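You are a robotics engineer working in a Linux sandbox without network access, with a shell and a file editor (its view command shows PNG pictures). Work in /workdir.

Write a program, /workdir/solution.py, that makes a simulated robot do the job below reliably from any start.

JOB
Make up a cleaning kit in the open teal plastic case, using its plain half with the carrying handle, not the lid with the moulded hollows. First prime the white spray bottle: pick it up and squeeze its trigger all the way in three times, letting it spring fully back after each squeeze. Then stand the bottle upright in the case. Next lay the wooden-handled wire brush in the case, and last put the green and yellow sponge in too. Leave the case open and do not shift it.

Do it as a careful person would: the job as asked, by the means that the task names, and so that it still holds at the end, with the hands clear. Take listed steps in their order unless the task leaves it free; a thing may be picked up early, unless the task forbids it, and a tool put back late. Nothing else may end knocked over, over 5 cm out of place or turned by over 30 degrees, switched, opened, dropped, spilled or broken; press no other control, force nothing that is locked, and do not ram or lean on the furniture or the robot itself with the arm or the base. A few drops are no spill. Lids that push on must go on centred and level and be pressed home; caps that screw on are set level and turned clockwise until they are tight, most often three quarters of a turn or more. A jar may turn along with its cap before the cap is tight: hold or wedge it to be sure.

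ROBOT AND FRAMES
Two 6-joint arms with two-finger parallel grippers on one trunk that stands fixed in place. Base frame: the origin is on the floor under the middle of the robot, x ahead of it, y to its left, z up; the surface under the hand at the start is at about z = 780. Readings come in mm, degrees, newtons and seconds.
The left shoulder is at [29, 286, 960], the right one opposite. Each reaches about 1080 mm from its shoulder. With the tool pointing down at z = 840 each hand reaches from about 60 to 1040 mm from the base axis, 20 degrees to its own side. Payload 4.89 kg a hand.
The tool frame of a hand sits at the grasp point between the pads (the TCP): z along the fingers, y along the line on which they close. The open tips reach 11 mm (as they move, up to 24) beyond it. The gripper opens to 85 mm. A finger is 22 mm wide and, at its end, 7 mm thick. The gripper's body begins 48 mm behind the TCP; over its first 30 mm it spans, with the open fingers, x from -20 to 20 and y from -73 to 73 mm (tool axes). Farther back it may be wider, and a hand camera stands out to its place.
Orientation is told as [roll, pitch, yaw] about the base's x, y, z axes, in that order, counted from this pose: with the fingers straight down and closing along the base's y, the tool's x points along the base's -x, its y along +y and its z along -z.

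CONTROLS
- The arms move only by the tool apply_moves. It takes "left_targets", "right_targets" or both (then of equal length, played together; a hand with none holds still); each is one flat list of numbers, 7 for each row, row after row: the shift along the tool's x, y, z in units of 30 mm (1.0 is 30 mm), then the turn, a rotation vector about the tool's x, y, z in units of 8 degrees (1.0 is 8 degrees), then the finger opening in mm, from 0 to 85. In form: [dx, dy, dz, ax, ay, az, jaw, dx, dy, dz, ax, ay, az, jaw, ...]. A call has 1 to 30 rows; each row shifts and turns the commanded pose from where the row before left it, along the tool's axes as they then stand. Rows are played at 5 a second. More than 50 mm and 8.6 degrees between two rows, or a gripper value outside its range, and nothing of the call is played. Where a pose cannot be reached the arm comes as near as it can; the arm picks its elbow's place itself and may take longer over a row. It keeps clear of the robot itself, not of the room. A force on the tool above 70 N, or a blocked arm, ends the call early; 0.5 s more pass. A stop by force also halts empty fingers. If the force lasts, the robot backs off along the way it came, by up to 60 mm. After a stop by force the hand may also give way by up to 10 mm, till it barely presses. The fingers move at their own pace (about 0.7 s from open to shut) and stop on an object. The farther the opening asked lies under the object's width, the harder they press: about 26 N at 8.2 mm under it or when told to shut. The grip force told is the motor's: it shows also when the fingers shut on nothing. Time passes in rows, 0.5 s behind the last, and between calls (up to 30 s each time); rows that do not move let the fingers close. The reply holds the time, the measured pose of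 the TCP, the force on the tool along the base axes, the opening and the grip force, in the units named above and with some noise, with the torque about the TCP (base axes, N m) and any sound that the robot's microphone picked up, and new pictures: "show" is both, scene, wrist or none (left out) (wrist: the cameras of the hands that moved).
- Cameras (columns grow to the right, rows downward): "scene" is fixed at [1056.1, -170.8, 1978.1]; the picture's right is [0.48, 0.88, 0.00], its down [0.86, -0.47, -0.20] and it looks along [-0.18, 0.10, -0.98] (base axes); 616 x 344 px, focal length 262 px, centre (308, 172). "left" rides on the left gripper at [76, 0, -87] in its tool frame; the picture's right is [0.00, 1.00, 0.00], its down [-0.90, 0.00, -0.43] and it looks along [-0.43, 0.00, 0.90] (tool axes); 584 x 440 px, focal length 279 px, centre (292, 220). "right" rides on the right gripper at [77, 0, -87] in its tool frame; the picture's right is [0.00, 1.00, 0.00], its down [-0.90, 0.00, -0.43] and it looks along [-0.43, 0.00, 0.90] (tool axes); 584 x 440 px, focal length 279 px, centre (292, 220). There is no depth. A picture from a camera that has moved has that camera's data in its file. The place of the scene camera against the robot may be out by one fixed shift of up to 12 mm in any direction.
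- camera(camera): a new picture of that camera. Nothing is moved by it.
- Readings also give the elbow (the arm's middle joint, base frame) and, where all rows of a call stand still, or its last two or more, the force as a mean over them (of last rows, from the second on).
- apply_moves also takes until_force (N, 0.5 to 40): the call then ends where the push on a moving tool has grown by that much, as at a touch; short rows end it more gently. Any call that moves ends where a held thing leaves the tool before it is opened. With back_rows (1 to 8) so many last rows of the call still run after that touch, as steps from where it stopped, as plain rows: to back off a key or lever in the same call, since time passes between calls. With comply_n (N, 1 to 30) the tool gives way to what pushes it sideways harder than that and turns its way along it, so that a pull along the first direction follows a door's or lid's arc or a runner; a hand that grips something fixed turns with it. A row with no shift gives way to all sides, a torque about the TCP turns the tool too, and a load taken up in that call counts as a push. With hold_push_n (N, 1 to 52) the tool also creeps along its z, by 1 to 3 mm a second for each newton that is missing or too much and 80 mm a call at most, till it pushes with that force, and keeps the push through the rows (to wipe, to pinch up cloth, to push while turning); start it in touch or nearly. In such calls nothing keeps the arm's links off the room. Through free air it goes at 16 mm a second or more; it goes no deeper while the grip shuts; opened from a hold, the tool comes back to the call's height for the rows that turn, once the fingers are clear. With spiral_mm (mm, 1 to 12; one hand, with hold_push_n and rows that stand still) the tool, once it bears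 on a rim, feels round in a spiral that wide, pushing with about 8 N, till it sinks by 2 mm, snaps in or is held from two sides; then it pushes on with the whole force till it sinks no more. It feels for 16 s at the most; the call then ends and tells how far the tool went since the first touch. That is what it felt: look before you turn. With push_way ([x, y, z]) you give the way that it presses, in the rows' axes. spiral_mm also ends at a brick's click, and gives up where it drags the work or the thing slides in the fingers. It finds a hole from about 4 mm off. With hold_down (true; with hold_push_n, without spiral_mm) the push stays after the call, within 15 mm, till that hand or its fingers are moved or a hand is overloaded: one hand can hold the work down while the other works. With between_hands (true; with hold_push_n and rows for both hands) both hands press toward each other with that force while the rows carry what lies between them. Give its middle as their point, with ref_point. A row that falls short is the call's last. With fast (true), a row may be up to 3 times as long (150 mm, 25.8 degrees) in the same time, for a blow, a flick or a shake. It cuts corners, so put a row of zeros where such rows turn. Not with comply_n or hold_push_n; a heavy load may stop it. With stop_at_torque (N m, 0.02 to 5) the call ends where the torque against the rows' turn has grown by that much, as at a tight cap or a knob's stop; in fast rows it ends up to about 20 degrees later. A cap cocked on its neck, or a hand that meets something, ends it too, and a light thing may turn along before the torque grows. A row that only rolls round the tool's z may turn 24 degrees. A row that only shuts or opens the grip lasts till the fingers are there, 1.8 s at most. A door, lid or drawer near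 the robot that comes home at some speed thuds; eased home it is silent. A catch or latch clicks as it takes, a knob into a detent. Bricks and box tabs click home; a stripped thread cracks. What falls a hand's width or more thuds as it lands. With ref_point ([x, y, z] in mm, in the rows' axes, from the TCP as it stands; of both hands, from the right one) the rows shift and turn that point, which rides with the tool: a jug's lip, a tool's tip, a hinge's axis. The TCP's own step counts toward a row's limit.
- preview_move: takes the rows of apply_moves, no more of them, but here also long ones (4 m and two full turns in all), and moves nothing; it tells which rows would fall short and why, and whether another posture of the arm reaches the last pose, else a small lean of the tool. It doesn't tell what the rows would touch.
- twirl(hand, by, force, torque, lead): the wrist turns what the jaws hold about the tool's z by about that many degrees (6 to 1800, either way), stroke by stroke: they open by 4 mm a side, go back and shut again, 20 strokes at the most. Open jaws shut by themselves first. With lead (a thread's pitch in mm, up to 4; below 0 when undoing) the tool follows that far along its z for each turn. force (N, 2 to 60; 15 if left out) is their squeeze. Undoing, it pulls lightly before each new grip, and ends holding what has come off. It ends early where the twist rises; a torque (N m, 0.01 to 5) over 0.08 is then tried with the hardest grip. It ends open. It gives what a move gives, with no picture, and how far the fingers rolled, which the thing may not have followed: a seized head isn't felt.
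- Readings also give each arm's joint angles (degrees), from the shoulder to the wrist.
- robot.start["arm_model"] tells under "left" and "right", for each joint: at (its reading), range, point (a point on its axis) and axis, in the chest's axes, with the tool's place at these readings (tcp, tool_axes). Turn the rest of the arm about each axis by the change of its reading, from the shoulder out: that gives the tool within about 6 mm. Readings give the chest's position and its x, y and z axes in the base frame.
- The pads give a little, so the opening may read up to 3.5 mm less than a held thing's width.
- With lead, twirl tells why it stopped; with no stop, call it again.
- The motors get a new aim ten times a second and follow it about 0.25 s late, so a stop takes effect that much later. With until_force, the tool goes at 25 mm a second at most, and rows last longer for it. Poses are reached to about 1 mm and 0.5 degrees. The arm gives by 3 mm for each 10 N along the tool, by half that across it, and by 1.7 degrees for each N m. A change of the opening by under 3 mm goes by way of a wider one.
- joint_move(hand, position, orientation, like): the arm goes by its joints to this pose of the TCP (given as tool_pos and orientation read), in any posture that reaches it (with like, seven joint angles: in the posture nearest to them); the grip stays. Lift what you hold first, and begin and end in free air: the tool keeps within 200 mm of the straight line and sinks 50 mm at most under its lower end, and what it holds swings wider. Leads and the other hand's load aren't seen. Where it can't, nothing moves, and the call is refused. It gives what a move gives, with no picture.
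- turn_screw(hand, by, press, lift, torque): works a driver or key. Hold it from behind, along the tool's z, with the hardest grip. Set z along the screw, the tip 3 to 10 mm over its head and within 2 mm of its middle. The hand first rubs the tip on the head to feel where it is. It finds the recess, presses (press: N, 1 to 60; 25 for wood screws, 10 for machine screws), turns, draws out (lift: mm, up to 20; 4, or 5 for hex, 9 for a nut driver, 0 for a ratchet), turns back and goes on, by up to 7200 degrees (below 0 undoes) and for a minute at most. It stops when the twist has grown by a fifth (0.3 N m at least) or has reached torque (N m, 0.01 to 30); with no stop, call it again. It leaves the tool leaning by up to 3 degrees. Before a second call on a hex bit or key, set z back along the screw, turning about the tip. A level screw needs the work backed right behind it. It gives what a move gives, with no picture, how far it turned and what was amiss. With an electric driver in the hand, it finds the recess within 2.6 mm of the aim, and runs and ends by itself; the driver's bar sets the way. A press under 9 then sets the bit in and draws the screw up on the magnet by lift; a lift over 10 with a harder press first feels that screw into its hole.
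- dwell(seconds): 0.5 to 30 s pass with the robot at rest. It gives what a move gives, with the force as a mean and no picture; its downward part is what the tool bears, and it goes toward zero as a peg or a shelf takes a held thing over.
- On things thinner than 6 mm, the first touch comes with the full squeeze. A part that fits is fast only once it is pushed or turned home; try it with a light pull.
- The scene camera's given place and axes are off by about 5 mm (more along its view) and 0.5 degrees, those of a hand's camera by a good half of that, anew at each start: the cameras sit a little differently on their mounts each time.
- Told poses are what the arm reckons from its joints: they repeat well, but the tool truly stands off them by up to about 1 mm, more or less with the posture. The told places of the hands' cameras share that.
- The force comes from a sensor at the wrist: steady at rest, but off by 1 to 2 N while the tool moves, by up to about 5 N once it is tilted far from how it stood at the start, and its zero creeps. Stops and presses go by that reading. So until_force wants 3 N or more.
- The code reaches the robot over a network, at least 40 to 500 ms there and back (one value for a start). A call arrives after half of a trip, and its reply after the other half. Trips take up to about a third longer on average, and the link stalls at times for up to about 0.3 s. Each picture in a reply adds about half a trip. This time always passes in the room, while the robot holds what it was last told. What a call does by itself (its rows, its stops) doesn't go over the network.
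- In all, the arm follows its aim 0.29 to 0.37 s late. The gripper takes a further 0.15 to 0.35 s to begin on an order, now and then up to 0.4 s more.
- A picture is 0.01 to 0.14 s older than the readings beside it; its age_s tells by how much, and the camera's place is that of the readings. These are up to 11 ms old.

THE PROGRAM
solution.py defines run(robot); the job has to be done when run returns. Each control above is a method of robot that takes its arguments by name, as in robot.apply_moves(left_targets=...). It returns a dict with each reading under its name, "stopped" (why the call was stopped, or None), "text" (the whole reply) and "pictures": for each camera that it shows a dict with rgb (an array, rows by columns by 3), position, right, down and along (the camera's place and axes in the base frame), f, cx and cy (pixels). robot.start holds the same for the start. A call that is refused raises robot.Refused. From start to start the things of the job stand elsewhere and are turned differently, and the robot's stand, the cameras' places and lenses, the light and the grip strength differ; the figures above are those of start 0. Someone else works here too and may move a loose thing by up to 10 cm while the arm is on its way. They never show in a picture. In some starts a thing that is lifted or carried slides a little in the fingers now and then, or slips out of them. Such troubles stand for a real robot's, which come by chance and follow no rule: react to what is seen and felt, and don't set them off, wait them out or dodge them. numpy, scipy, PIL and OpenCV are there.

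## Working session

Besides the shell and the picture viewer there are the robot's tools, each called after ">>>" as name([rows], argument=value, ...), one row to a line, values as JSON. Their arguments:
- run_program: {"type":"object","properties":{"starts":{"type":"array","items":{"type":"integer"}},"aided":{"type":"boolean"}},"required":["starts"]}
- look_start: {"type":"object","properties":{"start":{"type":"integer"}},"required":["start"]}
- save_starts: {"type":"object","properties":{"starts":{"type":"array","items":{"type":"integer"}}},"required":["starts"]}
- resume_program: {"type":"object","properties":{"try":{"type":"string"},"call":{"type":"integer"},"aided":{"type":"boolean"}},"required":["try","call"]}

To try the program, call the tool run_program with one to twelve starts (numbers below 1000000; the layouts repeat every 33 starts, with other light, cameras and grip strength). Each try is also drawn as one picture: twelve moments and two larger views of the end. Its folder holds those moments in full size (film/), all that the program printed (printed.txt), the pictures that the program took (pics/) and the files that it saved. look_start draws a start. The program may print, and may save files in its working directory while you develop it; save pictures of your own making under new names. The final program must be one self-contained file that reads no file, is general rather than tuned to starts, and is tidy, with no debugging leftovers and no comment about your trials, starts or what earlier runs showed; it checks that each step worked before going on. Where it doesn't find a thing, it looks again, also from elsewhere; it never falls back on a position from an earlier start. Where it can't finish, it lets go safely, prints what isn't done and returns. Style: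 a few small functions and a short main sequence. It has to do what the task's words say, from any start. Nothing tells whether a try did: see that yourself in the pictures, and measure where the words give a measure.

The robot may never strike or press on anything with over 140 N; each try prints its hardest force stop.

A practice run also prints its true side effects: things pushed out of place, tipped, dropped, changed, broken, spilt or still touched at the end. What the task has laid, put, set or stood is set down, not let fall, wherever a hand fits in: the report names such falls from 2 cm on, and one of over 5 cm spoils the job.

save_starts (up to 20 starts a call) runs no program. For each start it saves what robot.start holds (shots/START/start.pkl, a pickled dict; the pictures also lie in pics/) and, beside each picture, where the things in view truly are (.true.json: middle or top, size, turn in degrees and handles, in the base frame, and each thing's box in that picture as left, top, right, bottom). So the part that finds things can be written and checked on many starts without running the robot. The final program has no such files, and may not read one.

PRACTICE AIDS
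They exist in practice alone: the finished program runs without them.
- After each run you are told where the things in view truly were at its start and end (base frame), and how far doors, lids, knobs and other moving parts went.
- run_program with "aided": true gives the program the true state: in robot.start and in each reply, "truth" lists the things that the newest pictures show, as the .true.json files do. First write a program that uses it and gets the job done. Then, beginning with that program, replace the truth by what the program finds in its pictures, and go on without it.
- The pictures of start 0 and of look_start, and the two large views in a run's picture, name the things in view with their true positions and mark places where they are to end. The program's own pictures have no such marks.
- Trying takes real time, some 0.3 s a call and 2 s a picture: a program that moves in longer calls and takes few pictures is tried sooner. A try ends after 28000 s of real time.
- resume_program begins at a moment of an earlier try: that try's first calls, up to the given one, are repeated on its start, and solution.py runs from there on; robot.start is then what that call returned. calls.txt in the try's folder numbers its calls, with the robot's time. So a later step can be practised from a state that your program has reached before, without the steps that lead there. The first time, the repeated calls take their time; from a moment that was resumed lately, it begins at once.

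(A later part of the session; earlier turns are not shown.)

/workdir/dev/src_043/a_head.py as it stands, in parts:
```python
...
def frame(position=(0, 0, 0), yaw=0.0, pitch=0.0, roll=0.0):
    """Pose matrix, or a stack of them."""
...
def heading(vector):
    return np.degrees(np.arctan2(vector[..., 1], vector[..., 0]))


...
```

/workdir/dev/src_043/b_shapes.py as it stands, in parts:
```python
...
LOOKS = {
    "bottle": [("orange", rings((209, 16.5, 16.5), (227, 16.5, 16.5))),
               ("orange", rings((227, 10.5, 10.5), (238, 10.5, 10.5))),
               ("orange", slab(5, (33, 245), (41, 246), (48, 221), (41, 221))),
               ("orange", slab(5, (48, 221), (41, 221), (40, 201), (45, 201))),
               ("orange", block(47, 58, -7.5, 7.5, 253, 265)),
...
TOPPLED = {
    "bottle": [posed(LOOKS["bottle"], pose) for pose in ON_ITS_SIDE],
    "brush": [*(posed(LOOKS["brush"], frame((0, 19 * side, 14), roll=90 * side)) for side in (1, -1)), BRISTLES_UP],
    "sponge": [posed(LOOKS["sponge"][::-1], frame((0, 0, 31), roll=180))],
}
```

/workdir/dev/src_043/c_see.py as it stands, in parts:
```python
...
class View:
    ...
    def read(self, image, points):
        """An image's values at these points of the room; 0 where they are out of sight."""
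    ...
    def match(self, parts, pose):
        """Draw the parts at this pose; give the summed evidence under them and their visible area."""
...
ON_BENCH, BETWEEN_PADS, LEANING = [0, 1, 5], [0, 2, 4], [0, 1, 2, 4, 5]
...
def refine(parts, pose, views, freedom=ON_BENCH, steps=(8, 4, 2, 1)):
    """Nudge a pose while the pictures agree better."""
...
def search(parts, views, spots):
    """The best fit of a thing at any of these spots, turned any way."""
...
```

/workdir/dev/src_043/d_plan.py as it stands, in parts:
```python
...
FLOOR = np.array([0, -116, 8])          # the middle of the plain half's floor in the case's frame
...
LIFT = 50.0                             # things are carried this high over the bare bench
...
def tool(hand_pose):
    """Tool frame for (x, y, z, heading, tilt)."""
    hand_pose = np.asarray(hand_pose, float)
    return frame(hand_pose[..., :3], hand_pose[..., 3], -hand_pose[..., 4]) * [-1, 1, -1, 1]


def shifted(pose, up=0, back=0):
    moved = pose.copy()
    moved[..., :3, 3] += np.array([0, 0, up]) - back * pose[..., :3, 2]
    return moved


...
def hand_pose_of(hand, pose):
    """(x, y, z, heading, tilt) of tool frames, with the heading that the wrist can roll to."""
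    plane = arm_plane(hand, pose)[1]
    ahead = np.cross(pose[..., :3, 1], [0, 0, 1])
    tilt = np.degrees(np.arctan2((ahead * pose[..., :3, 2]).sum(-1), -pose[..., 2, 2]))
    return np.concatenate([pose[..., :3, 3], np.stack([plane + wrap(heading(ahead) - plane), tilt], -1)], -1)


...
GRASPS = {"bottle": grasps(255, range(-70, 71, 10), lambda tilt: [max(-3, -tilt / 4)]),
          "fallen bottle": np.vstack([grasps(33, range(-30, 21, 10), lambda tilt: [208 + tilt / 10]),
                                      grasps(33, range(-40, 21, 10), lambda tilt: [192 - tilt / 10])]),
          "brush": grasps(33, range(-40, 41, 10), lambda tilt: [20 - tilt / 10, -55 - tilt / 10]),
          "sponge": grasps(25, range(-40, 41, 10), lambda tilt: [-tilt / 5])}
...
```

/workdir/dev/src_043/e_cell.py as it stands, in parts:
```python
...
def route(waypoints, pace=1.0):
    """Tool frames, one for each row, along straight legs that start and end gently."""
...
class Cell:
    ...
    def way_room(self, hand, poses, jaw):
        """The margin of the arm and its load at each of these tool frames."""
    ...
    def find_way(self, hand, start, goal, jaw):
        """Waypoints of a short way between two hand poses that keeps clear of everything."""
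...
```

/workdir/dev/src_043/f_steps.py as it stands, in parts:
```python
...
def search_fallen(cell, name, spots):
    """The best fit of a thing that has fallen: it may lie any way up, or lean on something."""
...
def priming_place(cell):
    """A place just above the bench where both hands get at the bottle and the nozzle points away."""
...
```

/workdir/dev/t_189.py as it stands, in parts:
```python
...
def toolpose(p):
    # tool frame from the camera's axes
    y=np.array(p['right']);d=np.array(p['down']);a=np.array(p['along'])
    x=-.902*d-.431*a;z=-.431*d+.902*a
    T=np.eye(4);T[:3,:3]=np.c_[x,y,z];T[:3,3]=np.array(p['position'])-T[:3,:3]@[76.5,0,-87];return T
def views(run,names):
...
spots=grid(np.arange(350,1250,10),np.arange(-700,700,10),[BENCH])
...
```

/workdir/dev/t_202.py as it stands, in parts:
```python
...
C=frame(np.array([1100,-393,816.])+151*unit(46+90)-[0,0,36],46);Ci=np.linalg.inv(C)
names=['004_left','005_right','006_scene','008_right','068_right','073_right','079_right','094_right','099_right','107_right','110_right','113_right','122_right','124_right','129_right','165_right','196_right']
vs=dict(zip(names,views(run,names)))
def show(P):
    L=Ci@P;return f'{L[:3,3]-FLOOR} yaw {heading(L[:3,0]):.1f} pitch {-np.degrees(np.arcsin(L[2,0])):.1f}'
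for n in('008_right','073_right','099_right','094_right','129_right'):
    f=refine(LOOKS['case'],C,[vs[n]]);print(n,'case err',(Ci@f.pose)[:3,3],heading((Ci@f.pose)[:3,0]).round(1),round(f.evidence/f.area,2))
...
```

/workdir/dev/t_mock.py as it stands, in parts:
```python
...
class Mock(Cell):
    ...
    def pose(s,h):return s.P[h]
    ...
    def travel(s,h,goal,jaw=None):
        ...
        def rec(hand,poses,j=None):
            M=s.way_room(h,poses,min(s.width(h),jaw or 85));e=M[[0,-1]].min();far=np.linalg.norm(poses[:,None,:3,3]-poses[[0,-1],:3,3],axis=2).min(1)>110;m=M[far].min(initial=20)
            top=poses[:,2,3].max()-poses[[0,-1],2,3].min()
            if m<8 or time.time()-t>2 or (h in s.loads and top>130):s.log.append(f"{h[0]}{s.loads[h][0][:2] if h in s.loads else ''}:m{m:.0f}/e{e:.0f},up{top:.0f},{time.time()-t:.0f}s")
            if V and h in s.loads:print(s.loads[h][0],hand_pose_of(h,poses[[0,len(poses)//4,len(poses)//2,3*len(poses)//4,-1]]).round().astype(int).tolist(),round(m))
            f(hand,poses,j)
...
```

```bash
cd /workdir/dev; cat > t_206.py <<'E'
import sys;sys.argv=sys.argv[:1]
import t_189 as L
exec(open('t_mock.py').read().split("if __name__=='__main__':\n    for n")[0])
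np.set_printoptions(suppress=True,precision=0,linewidth=200)
run='043_start206'
vs=L.views(run,['067_left','068_right','069_scene','071_right','101_right','125_right','128_right'])
T=L.toolpose(vs[4].pic);print(hand_pose_of('right',T))
f=search(LOOKS['bottle'],[vs[4]],L.spots[np.linalg.norm(L.spots[:,:2]-T[:2,3],axis=1)<100]);print(f.pose[:3,3],heading(f.pose[:3,0]))
for v in vs[5:]:print(hand_pose_of('right',L.toolpose(v.pic)))
c=Mock(206%33);c.overview=vs[:4];G=shifted(T,-81);hold=min(GRASPS['bottle'],key=lambda h:np.abs(f.pose@h-G)[:3,:3].max())
del c.things['bottle'];c.loads['right']='bottle',hold;c.P['right']=shifted(f.pose@hold,LIFT);c.P['left']=tool((430,480,1200,0,0));c.jaw['right']=10
pl=priming_place(c);print('place',pl[:3,3],heading(pl[:3,0]))
a,b=hand_pose_of('right',np.array([c.P['right'],pl@hold]));print(a,b)
w=c.find_way('right',a,b,24);print(np.array(w),len(route(w,.7)))
print(c.way_room('right',route([a,b],.7),24))
print({k:(v[:2,3],heading(v[:3,0]).round()) for k,v in c.things.items()})
E
python3 t_206.py
```

```text
[ 809.  -40. 1122.  161.  -60.]
[803. -40. 780.] -21.949319431086792
[ 586. -264. 1104.   30.    8.]
[ 453.  -41. 1105.   30.    8.]
place [650. -60. 830.] 40.0
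[ 801.  -39. 1085.  158.  -60.] [ 648.  -62. 1085. -140.  -60.]
[[ 801.  -39. 1085.  158.  -60.]
 [ 696. -690. 1199.   54.  -37.]
 [ 443. -433. 1053.   -4.  -43.]
 [ 550. -550. 1085.    9.  -60.]
 [ 648.  -62. 1085. -140.  -60.]] 116
[  20.   20.   20.   20.   20.   20.   20.   20.   20.   20.   20.   20.   20.   20.   20.   20.   20.   19.   18.   17.   17.   16.   13.    5.   -3.  -10.  -16.  -21.  -36.  -51.  -65.  -78.  -90.
 -102. -112. -122. -131. -139. -145. -151. -156. -159. -162. -163. -163. -162. -160. -157. -152. -146. -140. -132. -123. -113. -102.  -90.  -77.  -63.  -48.  -32.  -16.    1.   19.   20.   20.   20.
   20.   20.   20.   20.   20.   20.   20.   20.   20.   20.   20.   20.   20.   20.   20.   20.   20.   20.   20.   20.   20.   20.   20.   20.   20.   20.   20.   20.   20.   20.   20.   20.   20.
   20.]
{'brush': (array([564., 150.]), np.float64(168.0)), 'sponge': (array([764.,  99.]), np.float64(35.0)), 'case': (array([1052., -500.]), np.float64(-149.0)), 'tester': (array([964., 263.]), np.float64(45.0))}
```

```bash
cd /workdir/dev; cat > t_202b.py <<'E'
import sys
src=open('t_202.py').read().split("for n in('008")[0].replace("names=['004_left','005_right','006_scene','008_right','068_right','073_right','079_right','094_right','099_right','107_right','110_right','113_right','122_right','124_right','129_right','165_right','196_right']","names=[n[:-4] for n in sorted(__import__('os').listdir('/workdir/runs/043_start202/pics')) if n.endswith('png') and not n.startswith('000')][:52]")
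exec(src)
import types,time
B=frame((1070,-420,808),-143)
def grp(a,b):return [v for n,v in vs.items() if a<=int(n[:3])<=b]
for a,b in((102,113),(102,124),(141,150),(141,161),(171,191)):
    c=types.SimpleNamespace(overview=grp(a,b),things={'case':C,'brush':shifted(B,-20)});t=time.time()
    f=search_fallen(c,'brush',spots);kind=[i for i,p in enumerate([LOOKS['brush'],*TOPPLED['brush']]) if p is f.parts]
    tr=refine(LOOKS['brush'],C@frame(FLOOR+[-39,-33.5,20],177,-21.5),c.overview,LEANING,(2,1))
    print(a,b,kind,show(f.pose),round(f.evidence),round(f.evidence/f.area,2),'| true',show(tr.pose),round(tr.evidence),round(tr.evidence/tr.area,2),f'{time.time()-t:.0f}s')
    print('    ',[(v.name,*np.round(v.match(LOOKS['brush'],tr.pose)).astype(int).tolist()) for v in c.overview])
E
python3 t_202b.py
```

```text
102 113 [1] [-26.2  23.1  81.5] yaw 21.9 pitch -6.0 5676 0.35 | true [-39.4 -36.5  18. ] yaw 175.1 pitch -22.8 5027 0.42 14s
     [('102_left', 12, 1026), ('103_right', 602, 1307), ('105_scene', 29, 977), ('107_right', 1312, 2477), ('110_right', 1457, 2236), ('113_right', 1615, 3870)]
102 124 [1] [-25.6  22.1  82.5] yaw 19.7 pitch -5.1 9606 0.34 | true [-39.7 -35.4  19.2] yaw 176.1 pitch -22.4 8890 0.43 25s
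     [('102_left', 10, 1033), ('103_right', 580, 1345), ('105_scene', 45, 981), ('107_right', 1317, 2526), ('110_right', 1477, 2318), ('113_right', 1582, 3961), ('117_left', -4, 7), ('118_right', 350, 1590), ('119_scene', 43, 981), ('122_right', 1646, 2683), ('124_right', 1845, 3489)]
141 150 [3] [-26.1  21.   81. ] yaw 27.7 pitch -0.0 5111 0.31 | true [-39.8 -36.4  19.2] yaw 176.1 pitch -22.4 4385 0.36 11s
     [('141_left', 76, 1227), ('142_right', 261, 1105), ('143_scene', 10, 996), ('145_right', 1327, 2506), ('148_right', 1403, 2337), ('150_right', 1309, 3950)]
141 161 [1] [-22.6  19.8  76.2] yaw 23.0 pitch -7.7 9707 0.36 | true [-38.1 -34.6  19.6] yaw 177.0 pitch -21.5 8177 0.37 19s
     [('141_left', 74, 1227), ('142_right', 234, 1133), ('143_scene', 67, 973), ('145_right', 1291, 2550), ('148_right', 1394, 2414), ('150_right', 1287, 3950), ('154_left', 45, 1035), ('155_right', 583, 1341), ('156_scene', 68, 973), ('159_right', 1557, 2813), ('161_right', 1577, 3530)]
171 191 [1] [-18.4  17.8  78.2] yaw 20.9 pitch -7.7 9042 0.34 | true [-39.4 -36.5  18. ] yaw 175.6 pitch -22.8 8317 0.4 15s
     [('171_left', -1, 2), ('172_right', 349, 1589), ('173_scene', 25, 971), ('175_right', 1307, 2515), ('178_right', 1309, 2192), ('180_right', 1176, 3725), ('184_left', 121, 1241), ('185_right', 287, 1095), ('186_scene', 24, 971), ('189_right', 1797, 2985), ('191_right', 1922, 3746)]
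```

```bash
cd /workdir; wc -l src/*; cat src/e_cell.py
```

```text
   64 src/a_head.py
   63 src/b_shapes.py
  176 src/c_see.py
  210 src/d_plan.py
  216 src/e_cell.py
  447 src/f_steps.py
 1176 total
# ---------------------------------------------------------------- the robot

# Pairs of hand poses, left and right, from which the bench is seen.
LOOKOUTS = [((560, 220, 1300, -5, 12), (620, -260, 1300, 5, 12)),
            ((690, 170, 1270, -25, 25), (700, -380, 1270, 25, 20)),
            ((450, 330, 1270, 15, 5), (520, -150, 1300, 30, 5))]


class Trouble(Exception):
    """A step did not work out; the message says what was noticed."""


def route(waypoints, pace=1.0):
    """Tool frames, one for each row, along straight legs that start and end gently."""
    poses = [waypoints[0]]
    for start, end in zip(waypoints, waypoints[1:]):
        size = max(np.linalg.norm((end - start)[:3]) / 42, np.linalg.norm((end - start)[3:]) / 6.5)
        poses += list(start + eased(int(np.ceil(1.5 * size / pace)))[1:, None] * (end - start))
    return tool(poses)


def arcs(start, goal, centre):
    """Spots that lead round a point by either side, each with the share of the hand's turn made by then."""
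    first, last = heading(start[:2] - centre), heading(goal[:2] - centre)
    for sweep, radius, early in product((last - first) % 360 - np.array([0, 360]), (140, 180, 230), (0, .5)):
        spots = centre + radius * frame(yaw=first + sweep * np.array([.3, .55, .8]))[:, :2, 0]
        yield spots, np.array([[early], [early + .5], [1]])


def detours(start, goal, things):
    """Lists of waypoints from one hand pose to another: straight, with a step, over the top, or round about."""
    yield [start, goal]
    for share in (.2, .35, .5, .65):
        step = start + share * (goal - start)
        yield [start, *(np.r_[step[:2], z, step[3:]] for z in (start[2], max(start[2], goal[2]))), goal]
    rounds = [([spot], .5) for spot in grid((550, 700, 850, 950), (-550, -300, -150, 0, 150, 300, 550))]
    if "bottle" in things:
        rounds += arcs(start, goal, things["bottle"][:2, 3])
    for height in max(start[2], goal[2], BENCH + 100) + np.array([0, 25, 50, 90, 150, 230, 320]):
        ends = [np.r_[pose[:2], height, pose[3:]] for pose in (start, goal)]
        yield [start, *ends, goal]
        for (spots, shares), before, after in product(rounds, ([], ends[:1]), ([], ends[1:])):
            stops = np.c_[spots, [height] * len(spots), np.atleast_2d(start[3:] + shares * (goal - start)[3:])]
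            yield [start, *before, *stops, *after, goal]


def expense(way):
    """The length of a way; its high parts count for more, since a load would fall farther from there."""
    way = np.array(way)
    height = (way[1:, 2] + way[:-1, 2]) / 2 - way[:, 2].min()
    return np.linalg.norm(np.diff(way, axis=0), axis=1) @ (1 + height / 500)


def jiggled(way):
    """The way with one of its stops moved a little; a simple way gets one more stop for this."""
    way, stop = np.array(way), CHANCE.integers(1, max(len(way) - 1, 2))
    if len(way) < 5:
        way = np.insert(way, stop + 1 if len(way) > 2 else 1, way[stop], axis=0)
    way[stop] += CHANCE.normal(0, (25, 25, 15, 10, 2))
    return way


class Cell:
    """The robot and what it knows of its surroundings."""

    def __init__(self, robot):
        self.robot, self.readings = robot, dict(robot.start)
        pictures = robot.start["pictures"]
        self.wood = {camera: View(picture).wood for camera, picture in pictures.items()}
        self.camera_error = {hand: camera_error(pictures[hand], self.pose(hand)) for hand in SIDE}
        self.jaw = {hand: 85.0 for hand in SIDE}
        self.things = {}        # name: pose, of what stands on the bench or in the case
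        self.loads = {}         # hand: (name, hold), of what is held
        self.failed_holds = {name: [] for name in GRASPS}
        self.looks = dict(LOOKS)
        self.overview = []      # the views of the last survey
        self.lookouts = cycle(LOOKOUTS)
        self.dropped = set()    # what may have fallen or been knocked over
        self.packed = []        # what has been put into the case, in that order
        self.berths = {}        # name: pose in the case's frame, of what has been seen to be in it
        self.squeezes = 0

    def pose(self, hand):
        return frame(self.readings[f"{hand}_tool_pos"], *self.readings[f"{hand}_orientation"][::-1]) * [-1, 1, -1, 1]

    def width(self, hand):
        return self.readings[f"{hand}_grip_width"]

    def load_pose(self, hand):
        return self.pose(hand) @ np.linalg.inv(self.loads[hand][1])

    def arm(self, hand):
        return arm_balls(hand, self.pose(hand), self.width(hand))[0]

    def look(self, camera):
        """A new view, in which the robot's own arms count as unseen."""
        picture = dict(self.robot.camera(camera=camera)["pictures"][camera])
        if camera in SIDE:
            picture["position"] = picture["position"] - self.pose(camera)[:3, :3] @ self.camera_error[camera]
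        view = View(picture, self.wood[camera], .06)
        self.wood[camera] = view.wood
        for hand in SIDE:
            view.hide(self.arm(hand))
        return view

    def play(self, hand, poses, jaws, **options):
        """Send the hand through these tool frames. Tells whether it got to the last of them."""
        jaws = np.broadcast_to(jaws, len(poses))
        self.jaw[hand] = jaws[-1]
        for first in range(0, len(poses), 30):
            part = poses[first:first + 30]
            steps = np.linalg.inv([self.pose(hand), *part[:-1]]) @ part
            turns = Rotation.from_matrix(steps[:, :3, :3]).as_rotvec(degrees=True)
            rows = np.c_[steps[:, :3, 3] / 30, turns / 8, jaws[first:first + 30]].ravel().tolist()
            reply = self.robot.apply_moves(**{f"{hand}_targets": rows}, **options)
            self.readings.update(reply)
            self.check_loads()
            missed = np.abs(self.pose(hand) - part[-1])
            if reply["stopped"] or missed[:3, 3].max() > 10 or missed[:3, :3].max() > .06:
                return False
        return True

    def check_loads(self):
        """Notice a thing that has left the fingers, and reckon with it below them."""
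        for hand, (name, _) in list(self.loads.items()):
            if self.readings[f"{hand}_grasp_force"] < 1.5:
                self.readings.update(self.robot.dwell(seconds=1))
            if self.readings[f"{hand}_grasp_force"] < 1.5:
                self.things[name] = levelled(self.load_pose(hand), BENCH)
                self.dropped.add(name)
                del self.loads[hand]
                raise Trouble(f"the {name} is no longer between the fingers")

    def grip(self, hand, jaw):
        for _ in range(2):
            if self.play(hand, self.pose(hand)[None], jaw):
                return

    def follow(self, hand, poses, jaw=None, **options):
        if not self.play(hand, poses, self.jaw[hand] if jaw is None else jaw, **options):
            raise Trouble(f"the {hand} arm did not get where it was sent ({self.readings['stopped']})")

    def line(self, hand, goal, pace):
        return route(hand_pose_of(hand, np.array([self.pose(hand), goal])), pace)

    def go(self, hand, goal):
        self.follow(hand, self.line(hand, goal, .7))

    def feel(self, hand, goal, slack):
        """Move slowly towards a tool frame till something is touched; tell how far short that is.

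        A touch more than `slack` before the goal counts only when it is felt twice."""
        short = np.inf
        while True:
            arrived = self.play(hand, self.line(hand, goal, .25), self.jaw[hand], until_force=4)
            before, short = short, np.linalg.norm((goal - self.pose(hand))[:3, 3])
            if arrived or short < slack or before - short < 4:
                return short

    def way_room(self, hand, poses, jaw):
        """The margin of the arm and its load at each of these tool frames."""
        other, things = OTHER[hand], dict(self.things)
        if other in self.loads:
            things[self.loads[other][0]] = self.load_pose(other)
        balls, margin = arm_balls(hand, poses, jaw)
        if hand in self.loads:
            name, hold = self.loads[hand]
            load = moved_balls(poses @ np.linalg.inv(hold), thing_balls(name))
            margin = np.minimum(margin, (load[..., 2] - load[..., 3]).min(-1) - BENCH)
            balls = np.concatenate([balls, load], 1)
        flat, mate = balls.reshape(-1, 4), self.arm(other)
        apart = (cdist(flat[:, :3], mate[:, :3]) - flat[:, 3:] - mate[:, 3]).reshape(len(poses), -1).min(1)
        return np.min([margin, clearance(balls, things), apart], 0)

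    def find_way(self, hand, start, goal, jaw):
        """Waypoints of a short way between two hand poses that keeps clear of everything."""
        ends = tool([start, goal])
        at_ends = self.way_room(hand, ends, jaw)

        def surplus(poses, wanted=12):
            """The least room beyond what is wanted; close to a tight end, less has to do."""
            away = np.linalg.norm((poses[:, None] - ends)[..., :3, :] * [100, 100, 100, 1], axis=(2, 3))
            feasible = (at_ends - 1 + np.maximum(away - 50, 0) / 6).min(1)
            return (self.way_room(hand, poses, jaw) - np.minimum(feasible, wanted)).min()

        best, most = None, -np.inf
        for way in chain(sorted(detours(start, goal, self.things), key=expense), (jiggled(best) for _ in range(500))):
            glance = tool(np.vstack([np.linspace(*leg, 3) for leg in zip(way, way[1:])]))
            if surplus(glance) > most and (spare := surplus(route(way, .6))) > most:
                best, most = way, spare
            if most >= 0:
                break
        if surplus(route(best, .6), 0) < -2:
            raise Trouble(f"no clear way for the {hand} arm")
        return best

    def travel(self, hand, goal, jaw=None):
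        """Move to a tool frame. Fingers that are to open do so only there."""
        jaw = jaw or self.jaw[hand]
        width = self.width(hand) if hand in self.loads else min(self.width(hand), jaw)
        way = self.find_way(hand, *hand_pose_of(hand, np.array([self.pose(hand), goal])), width)
        self.follow(hand, route(way, .7 if hand in self.loads else 1), min(jaw, self.jaw[hand]))
        if jaw > self.jaw[hand]:
            self.grip(hand, jaw)

    def park(self, hand):
        self.travel(hand, tool((430, 480 * SIDE[hand], 1200, 0, 0)), 85)

    def withdraw(self, hand):
        """Draw the empty hand out upwards or backwards, whichever has more room."""
        here = self.pose(hand)
        ways = [self.line(hand, goal, .5) for goal in (shifted(here, up=HOVER), shifted(here, back=HOVER))]
        way = max(ways, key=lambda way: self.way_room(hand, way, self.width(hand)).mean())
        self.play(hand, way, self.jaw[hand])
```

```bash
cd /workdir; cat src/f_steps.py
```

```text
# ---------------------------------------------------------------- finding things

def unpacked(cell):
    return [name for name in ORDER if name not in cell.packed]


def over_floor(cell, name, pose):
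    """Whether a thing at this pose is within the walls of the case's plain half, seen from above."""
    middle = thing_balls(name)[:, :3].mean(0)
    x, y, _ = apply(np.linalg.inv(cell.things["case"]) @ pose, [middle])[0] - FLOOR
    return abs(x) < 150 and abs(y) < 105


def search_fallen(cell, name, spots):
    """The best fit of a thing that has fallen: it may lie any way up, or lean on something."""
    spots = spots[np.linalg.norm(spots - cell.things[name][:3, 3], axis=1) < 400]
    spots = np.vstack([spots + [0, 0, up] for up in (0, 35, 70)])
    fits = []
    for parts in [LOOKS[name], *TOPPLED[name]]:
        if (seed := search(parts, cell.overview, spots).pose) is not None:
            pose = refine(parts, seed, cell.overview, LEANING).pose
            ground = BENCH + FLOOR[2] * over_floor(cell, name, pose)
            sunk = ground - min(corners[:, 2].min() for _, corners in posed(parts, pose))
            leaning = refine(parts, shifted(pose, max(sunk, 0)), cell.overview)
            fits.append(leaning._replace(evidence=.8 * leaning.evidence))       # it has to be clearly better
            fits.append(refine(parts, levelled(pose, ground), cell.overview))
    return best_fit(fits)


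def find(cell, name, share=.15):
    """Look for a thing all over the bench. Tells whether at least this share of it shows."""
    spacing = 10 if name in ORDER else 25
    spots = grid(np.arange(350, 1250, spacing), np.arange(-700, 700, spacing), [BENCH])
    fit = search_fallen(cell, name, spots) if name in cell.dropped else search(LOOKS[name], cell.overview, spots)
    if not convincing(fit, 150, share):
        return False
    cell.things[name] = refine(fit.parts, fit.pose, cell.overview, steps=(2, 1)).pose
    cell.looks[name] = fit.parts
    return True


def offset(name, pose, other):
    """How far the parts of a thing are apart between two poses."""
    return np.abs(apply(pose - other, thing_balls(name)[:, :3])).max()


def measure(cell, name, view):
    """Correct a thing's pose from close by."""
    fit = refine(cell.looks[name], cell.things[name], [view])
    if not convincing(fit) or offset(name, fit.pose, cell.things[name]) > 30:
        raise Trouble(f"the {name} is not where it was expected")
    cell.things[name] = fit.pose


def look_at(cell, hand, point, height, swerve=0):
    """Add a view of this point to the overview, with the empty hand as close to above it as the arm allows."""
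    bearing = heading(point - shoulder(hand))
    frames = frame((*point[:2], height), bearing)
    poses = frames @ tool([(-gap, swerve, 0, 0, gap / 10) for gap in range(80, 481, 40)])
    cell.travel(hand, poses[np.argmax(room(hand, poses, 85, cell.things) >= ROOMY)], 85)
    cell.overview.append(cell.look(hand).discount_floor())
    return cell.overview[-1]


def look_for_fallen(cell, name, swerve):
    """Look from two sides at the place where a thing was last known to be."""
    point = cell.things[name][:3, 3]
    hand = "left" if point[1] > 0 else "right"
    cell.park(OTHER[hand])
    for side in (-1, 1):
        look_at(cell, hand, point, 1110, side * swerve)


def carry_along(cell):
    """What is in the case goes where the case goes."""
    cell.things.update({name: cell.things["case"] @ berth for name, berth in cell.berths.items()})


def follow_case(cell):
    """See from afar whether someone has moved the case, while the right hand waits over it."""
    cell.travel("left", tool(LOOKOUTS[0][0]), 85)
    views = [cell.look(camera) for camera in ("left", "scene")]
    fit = refine(LOOKS["case"], cell.things["case"], views, steps=(32, 16, 8, 4, 2))
    if convincing(fit):
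        cell.things["case"] = fit.pose
        carry_along(cell)
        cell.overview += views


def unpack(cell, name):
    """Count a thing as still to be packed; it will be looked for and taken up again."""
    cell.packed.remove(name)
    cell.berths.pop(name, None)
    cell.dropped.add(name)


def inspect_case(cell):
    """Look down into the case. Tells which of the things put there are not on its floor, clear of its walls."""
    view = look_at(cell, "right", apply(cell.things["case"], [FLOOR])[0], 1170)
    measure(cell, "case", view)
    carry_along(cell)
    case, astray = cell.things["case"], []
    for name in list(cell.packed):
        fit = refine(cell.looks[name], cell.things[name], [view])
        if convincing(fit, share=.6) and offset(name, fit.pose, cell.things[name]) > 15:
            cell.things[name] = fit.pose
        cell.berths[name] = np.linalg.inv(case) @ cell.things[name]
        gap = clearance(moved_balls(cell.things[name][None], thing_balls(name)), {"case": case})[0]
        if fit.evidence < -.2 * fit.area or not over_floor(cell, name, fit.pose) or gap < LAST_RESORT:
            unpack(cell, name)
            astray.append(name)
    return astray


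def survey(cell):
    """Find all that is not yet packed, looking from other places for anything that does not show."""
    cell.overview, missing = [], ["case"]
    for share, swerve in ((.4, 130), (.3, 60), (.15, 200)):     # a poor match has to do only in the end
        lookout = dict(zip(SIDE, next(cell.lookouts)))
        for hand in sorted(SIDE, key=lambda hand: SIDE[hand] * cell.pose(hand)[1, 3]):      # the inner one first
            cell.travel(hand, tool(lookout[hand]), 85)
        cell.overview += [cell.look(camera).discount_floor() for camera in ("left", "right", "scene")]
        if "case" in missing:
            if not find(cell, "case"):
                continue
            inspect_case(cell)
            missing = unpacked(cell)
        for name in sorted(cell.dropped.intersection(missing)):
            look_for_fallen(cell, name, swerve)
        missing = [name for name in missing if not find(cell, name, share)]
        cell.dropped.update(name for name in missing if name in cell.things)
        if not missing:
            find(cell, "tester")    # it only stands in the way
            return
    raise Trouble(f"cannot see the {missing[0]}")


def free_places(cell, name, spots, yaws):
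    """Those of these places for a thing where the bench is bare."""
    places = frame(np.insert(spots, 2, BENCH, axis=1)[:, None], yaws).reshape(-1, 4, 4)
    x0, x1, y0, y1 = SOLIDS[name][0][:4]
    ground = apply(places, grid(np.linspace(x0 - 25, x1 + 25, 11), np.linspace(y0 - 25, y1 + 25, 5), [0]))
    bare = (np.max([view.sample("wood", ground) for view in cell.overview], 0) > 0).mean(-1) > .85
    places = places[bare & (clearance(moved_balls(places, thing_balls(name)), without(cell.things, name)) >= ROOMY)]
    if not len(places):
        raise Trouble(f"no free place on the bench for the {name}")
    return places


# ---------------------------------------------------------------- handling things

def holds_for(cell, name):
    """The ways to grip a thing as it lies. With the bristles up, the brush's wood is lower down."""
    return shifted(GRASPS[name], -5 * (cell.looks[name] is BRISTLES_UP))


def take_hold(cell, hand, name, hold, skew=0):
    """Grip a thing after a last look at it. Closing the fingers turns a skewed one square."""
    jaws = JAWS[name]
    cell.park(OTHER[hand])
    cell.travel(hand, shifted(cell.things[name] @ frame(yaw=skew) @ hold, HOVER), jaws.take)
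    measure(cell, name, cell.look(hand))
    grasp = cell.things[name] @ frame(yaw=skew) @ hold
    deeper = 12 if name == "brush" and grasp[2, 3] > BENCH + 52 else 0      # where it is propped up
    cell.go(hand, shifted(grasp, HOVER))
    if cell.feel(hand, shifted(grasp, -deeper), 4) > deeper + 8:
        raise Trouble(f"the fingers met something on the way down to the {name}")
    cell.grip(hand, jaws.grip)
    if not jaws.least < cell.width(hand) < jaws.most or cell.readings[f"{hand}_grasp_force"] < 1.5:
        raise Trouble(f"the fingers did not close properly on the {name}")


def pick_up(cell, hand, name, hold, skew=0):
    try:
        take_hold(cell, hand, name, hold, skew)
    except Trouble:
        if name in cell.dropped:
            cell.failed_holds[name].append(hold)
        cell.dropped.add(name)
        raise
    cell.loads[hand] = name, hold
    del cell.things[name]
    cell.go(hand, shifted(cell.pose(hand), LIFT))


def set_down(cell, hand, place):
    """Lower the load until it rests at this place, let go, and see that it stays."""
    name, hold = cell.loads[hand]
    goal, above = place @ hold, cell.pose(hand)[2, 3] - (place @ hold)[2, 3]
    cell.go(hand, shifted(goal, above))
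    if cell.feel(hand, shifted(goal, -15), 22) > 15 + SAG[name]:
        cell.things["obstacle"] = place
        cell.go(hand, shifted(goal, above))
        raise Trouble(f"the {name} met something on the way down")
    del cell.loads[hand]
    cell.things[name] = place
    cell.dropped.add(name)          # till it has been seen to stay
    cell.grip(hand, max(JAWS[name].release, cell.width(hand) + 12))
    cell.go(hand, shifted(goal, HOVER))
    measure(cell, name, cell.look(hand))
    cell.dropped.remove(name)


def rising(lying, moves, steps):
    """Poses of the fallen bottle as it is raised over its foot, for each (swing round, its lateness, slide ahead)."""
    swing, lateness, slide = np.moveaxis(moves, -1, 0)[..., None]
    share, slope = eased(steps), np.degrees(np.arcsin(lying[2, 0]))
    feet = (slide * share)[..., None] * [1, 0, 0]
    return levelled(lying, lying[2, 3]) @ frame(feet, swing * share ** lateness, -slope - (90 - slope) * share)


def plan_rising(things, failed):
    """The hand, the hold and the move that raise the fallen bottle with the most room."""
    name, others = "fallen bottle", without(things, "bottle")
    moves = grid(range(-180, 181, 20), (.7, 1.2, 2), (0, 25, 50))
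    bottles = rising(things["bottle"], moves, 24)
    own = clearance(moved_balls(bottles[:, 8:], thing_balls(name)), others).min(1)
    plans = []
    for hand, (hold, price) in product(SIDE, zip(GRASPS[name], awkwardness(GRASPS[name], failed))):
        poses = bottles @ hold
        poses = np.concatenate([shifted(poses[:, :1], HOVER), poses, shifted(poses[:, -1:], back=50)], 1)
        balls, limits = arm_balls(hand, poses, JAWS[name].take)
        margins = np.array([limits.min(1), clearance(balls, others).min(1), own])
        merit = np.array([1, .5, .2]) @ worth(margins) - np.abs(moves) @ [.1, 0, .3] - 3 * price
        plans.append((merit.max(), margins[:2, merit.argmax()].min(), hand, hold, moves[merit.argmax()]))
    _, margin, *plan = max(plans, key=lambda plan: plan[0])
    if margin < 3 * LAST_RESORT:
        raise Trouble("neither hand can stand the fallen bottle up")
    return plan


def stand_up(cell):
    """Take the fallen bottle by its neck and stand it on its foot."""
    name = "fallen bottle"
    hand, hold, move = plan_rising(cell.things, cell.failed_holds[name])
    cell.things[name], cell.looks[name] = cell.things.pop("bottle"), cell.looks["bottle"]
    try:
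        take_hold(cell, hand, name, hold)
        cell.follow(hand, rising(cell.things[name], move, 59) @ hold, until_force=30)
        cell.grip(hand, JAWS[name].release)
        cell.play(hand, cell.line(hand, shifted(cell.pose(hand), back=HOVER), .5), cell.jaw[hand], until_force=10)
    except Trouble:
        cell.failed_holds[name].append(hold)
        raise
    finally:
        cell.things["bottle"] = rising(cell.things.pop(name), move, 1)[-1] @ ON_ITS_SIDE[0]


def worth(margin):
    """Room is worth having up to a point, while a tight fit counts heavily against a plan."""
    return np.minimum(margin, 14) + 5 * np.minimum(margin - TIGHT, 0)


def bring_round(cell, name, holds, fitness, least):
    """Move a thing to a free place where the right hand gets it better, if that gives over `least` of room."""
    things, ways, jaw, skews = cell.things, holds_for(cell, name), JAWS[name].take, np.array(SKEWS[name])
    places = free_places(cell, name, grid(range(520, 801, 40), range(-240, 201, 40)), np.arange(0, 360, 20))
    onward = np.minimum(working_room("right", name, places, holds, things, jaw), fitness + 8).max(1)
    effort = np.linalg.norm((places - things[name])[:, :3], axis=1) @ [.5, 0, 0, .003]
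    effort = effort[:, None] + awkwardness(ways, cell.failed_holds[name])
    plans = []
    for hand in SIDE:
        taking = working_room(hand, name, things[name] @ frame(yaw=skews), ways, things, jaw)
        ease = taking - np.abs(skews)[:, None] / 4
        putting = np.minimum(working_room(hand, name, places, ways, things, jaw), onward[:, None])
        merit = worth(ease.max(0)) + worth(putting - 6) - effort
        place, hold = np.unravel_index(merit.argmax(), merit.shape)
        skew = ease[:, hold].argmax()
        margin = min(taking[skew, hold], putting[place, hold])
        plans.append((merit.max(), margin, hand, ways[hold], skews[skew], places[place]))
    _, margin, hand, hold, skew, place = max(plans, key=lambda plan: plan[0])
    if margin > least:
        pick_up(cell, hand, name, hold, skew)
        cell.travel(hand, shifted(place @ hold, LIFT))
        set_down(cell, hand, place)


def make_room(cell, least):
    """Have what was packed last placed anew, if that gives over `least` of room for the rest."""
    name = cell.packed[-1]
    if plan_berths([name, *unpacked(cell)], holds_for(cell, name), cell.things)[1].max(initial=-99) > least:
        unpack(cell, name)
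        raise Trouble(f"the {name} leaves too little room in the case")


def fetch(cell, name):
    """Get a thing into the right hand, held in a way that suits the case."""
    holds = holds_for(cell, name)
    if name == "bottle":        # leave the trigger free, and the wrist free to turn without meeting its camera
        holds = holds[(holds[:, 0, 2] > -.01) & (holds[:, 2, 0] > -.7)]
    places, fits = plan_berths(unpacked(cell), holds, cell.things)
    fitness = fits.max(0, initial=-99)
    if fitness.max() < 0 and cell.packed:
        make_room(cell, fitness.max() + 5)

    def best_hold():
        taking = working_room("right", name, cell.things[name][None], holds, cell.things, JAWS[name].take)[0]
        turning = winding(cell.things[name] @ holds, places[:, None] @ holds)
        merit = (worth(np.minimum(fits, taking)) - turning).max(0, initial=-999)
        best = np.argmax(merit + (fitness + taking) / 20 - awkwardness(holds, cell.failed_holds[name]))
        return holds[best], min(fitness[best], taking[best])

    hold, margin = best_hold()
    if margin < min(fitness.max() - 2, 6):
        bring_round(cell, name, holds, fitness, max(margin + 2, LAST_RESORT))
        hold, margin = best_hold()
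    if margin < LAST_RESORT:
        raise Trouble(f"no room to get the {name} into the case")
    pick_up(cell, "right", name, hold)


def stow(cell, name):
    """Set the thing in the right hand down in the case, leaving room for those that follow."""
    hold = cell.loads["right"][1]
    places, margin = plan_berths(unpacked(cell), hold[None], cell.things)
    if margin.max(initial=-99) < LAST_RESORT:
        raise Trouble(f"no room in the case for the {name} as it is held")
    place = places[(worth(margin[:, 0]) - winding(cell.pose("right"), places @ hold)).argmax()]
    cell.travel("right", shifted(place @ hold, HOVER))
    try:
        set_down(cell, "right", place)
    except Trouble:
        if "right" in cell.loads:
            follow_case(cell)
        raise
    cell.packed.append(name)
    if astray := inspect_case(cell):
        raise Trouble(f"the {astray[0]} is not properly in the case")


# ---------------------------------------------------------------- priming

def pinch_frame(ahead, back=0):
    """The left hand's frame in the bottle's, with the collar and the trigger between its pads."""
    return shifted(tool((ahead, 0, 205, -90, 85)), back=back)


def priming_place(cell):
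    """A place just above the bench where both hands get at the bottle and the nozzle points away."""
    hold = cell.loads["right"][1]
    places = free_places(cell, "bottle", grid(range(500, 861, 30), range(-240, 241, 30)), np.arange(-40, 71, 10))
    places = np.concatenate([shifted(places, LIFT + up) for up in (0, 60, 120)])
    margins = [room("left", places @ pinch_frame(15, back), 85, cell.things) for back in (0, 60, 120)]
    margin = np.min([room("right", places @ hold, 30, cell.things), *margins], 0)
    effort = np.linalg.norm(places[:, :3, 3] - [650, -60, BENCH], axis=1) / 50 + places[:, 2, 3] / 10
    effort += np.abs(heading(places[:, :3, 0]) - 20) / 17 + winding(cell.pose("right"), places @ hold)
    return places[(worth(margin - 4) - effort).argmax()]


def straighten(cell, place):
    """See with the left camera how the bottle has slid or swung between the pads, and make up for it."""
    fit = refine(NECK_AND_TRIGGER, cell.load_pose("right"), [cell.look("left")], BETWEEN_PADS, (8, 4, 2, 1, .5))
    hold = np.linalg.inv(fit.pose) @ cell.pose("right")
    if not convincing(fit):
        raise Trouble("the bottle does not sit in the hand as expected")
    cell.loads["right"] = "bottle", hold
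    if hold[2, 3] > 270:
        raise Trouble("the bottle has slid down to the fingertips")
    cell.go("right", place @ hold)


def squeeze(cell):
    """Pinch the trigger home against the collar in one stroke, the rear pad nearly still, and let it spring back."""
    ready, home = (cell.load_pose("right") @ pinch_frame(ahead, back) for ahead, back in ((15, 7), (10, 10)))
    if cell.feel("left", ready, 0) > 4:
        raise Trouble("the left hand met something on its way to the trigger")
    cell.grip("left", 63)
    cell.play("left", home[None], 35)
    cell.grip("left", 35)
    went_home = 44 < cell.width("left") < 55
    cell.squeezes += went_home
    cell.play("left", ready[None], 85)
    cell.grip("left", 85)
    if not went_home or cell.width("left") < 80:
        raise Trouble("the trigger did not go all the way in and out")


def prime(cell):
    place = priming_place(cell)
    aside = place @ pinch_frame(15, 120)
    cell.travel("right", place @ cell.loads["right"][1])
    cell.travel("left", aside, 85)
    straighten(cell, place)
    while cell.squeezes < 3:
        squeeze(cell)
        cell.go("left", aside)
        straighten(cell, place)
    cell.park("left")


# ---------------------------------------------------------------- the job

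def put_aside(cell, hand):
    """Set the load down right below the hand or, failing that, at the nearest free place."""
    name, hold = cell.loads[hand]
    cell.failed_holds[name].append(hold)
    here = cell.load_pose(hand)
    place = levelled(here, BENCH + FLOOR[2] * over_floor(cell, name, here))
    if min(clearance(moved_balls(place, thing_balls(name)), cell.things),
           room(hand, (place @ hold)[None], JAWS[name].release, cell.things)[0]) < LAST_RESORT:
        places = free_places(cell, name, grid(range(480, 901, 30), range(-300, 301, 30)), heading(here[:3, :1].T))
        margin = working_room(hand, name, places, hold[None], cell.things, JAWS[name].release)[:, 0]
        place = places[(worth(margin) - np.linalg.norm((places - here)[:, :3, 3], axis=1) / 30).argmax()]
        cell.park(OTHER[hand])
        cell.travel(hand, shifted(place @ hold, LIFT))
    set_down(cell, hand, place)


def let_go(cell):
    """Draw the empty hands clear of the things and set down what is still held."""
    for hand in SIDE:
        if hand not in cell.loads and cell.pose(hand)[2, 3] < BENCH + 380:
            cell.grip(hand, min(cell.width(hand) + 20, 85))
            cell.withdraw(hand)
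    for hand in list(cell.loads):
        put_aside(cell, hand)
    cell.things.pop("obstacle", None)


def pack(cell):
    """Do whatever is left of the job."""
    survey(cell)
    if cell.looks["bottle"] is not LOOKS["bottle"]:
        stand_up(cell)
        survey(cell)
    for name in unpacked(cell):
        fetch(cell, name)
        if name == "bottle" and cell.squeezes < 3:
            prime(cell)
        stow(cell, name)
    cell.park("right")


def run(robot):
    cell = Cell(robot)
    for attempt in range(20):
        try:
            if attempt:
                let_go(cell)
            pack(cell)
            print("The bottle is primed and the kit is packed.")
            return
        except (Trouble, robot.Refused) as trouble:
            print(f"Setback: {trouble}.")
    with suppress(Trouble, robot.Refused):
        let_go(cell)
    print(f"Not finished: {cell.squeezes} of 3 squeezes made; not packed: {', '.join(unpacked(cell)) or 'nothing'}.")
```

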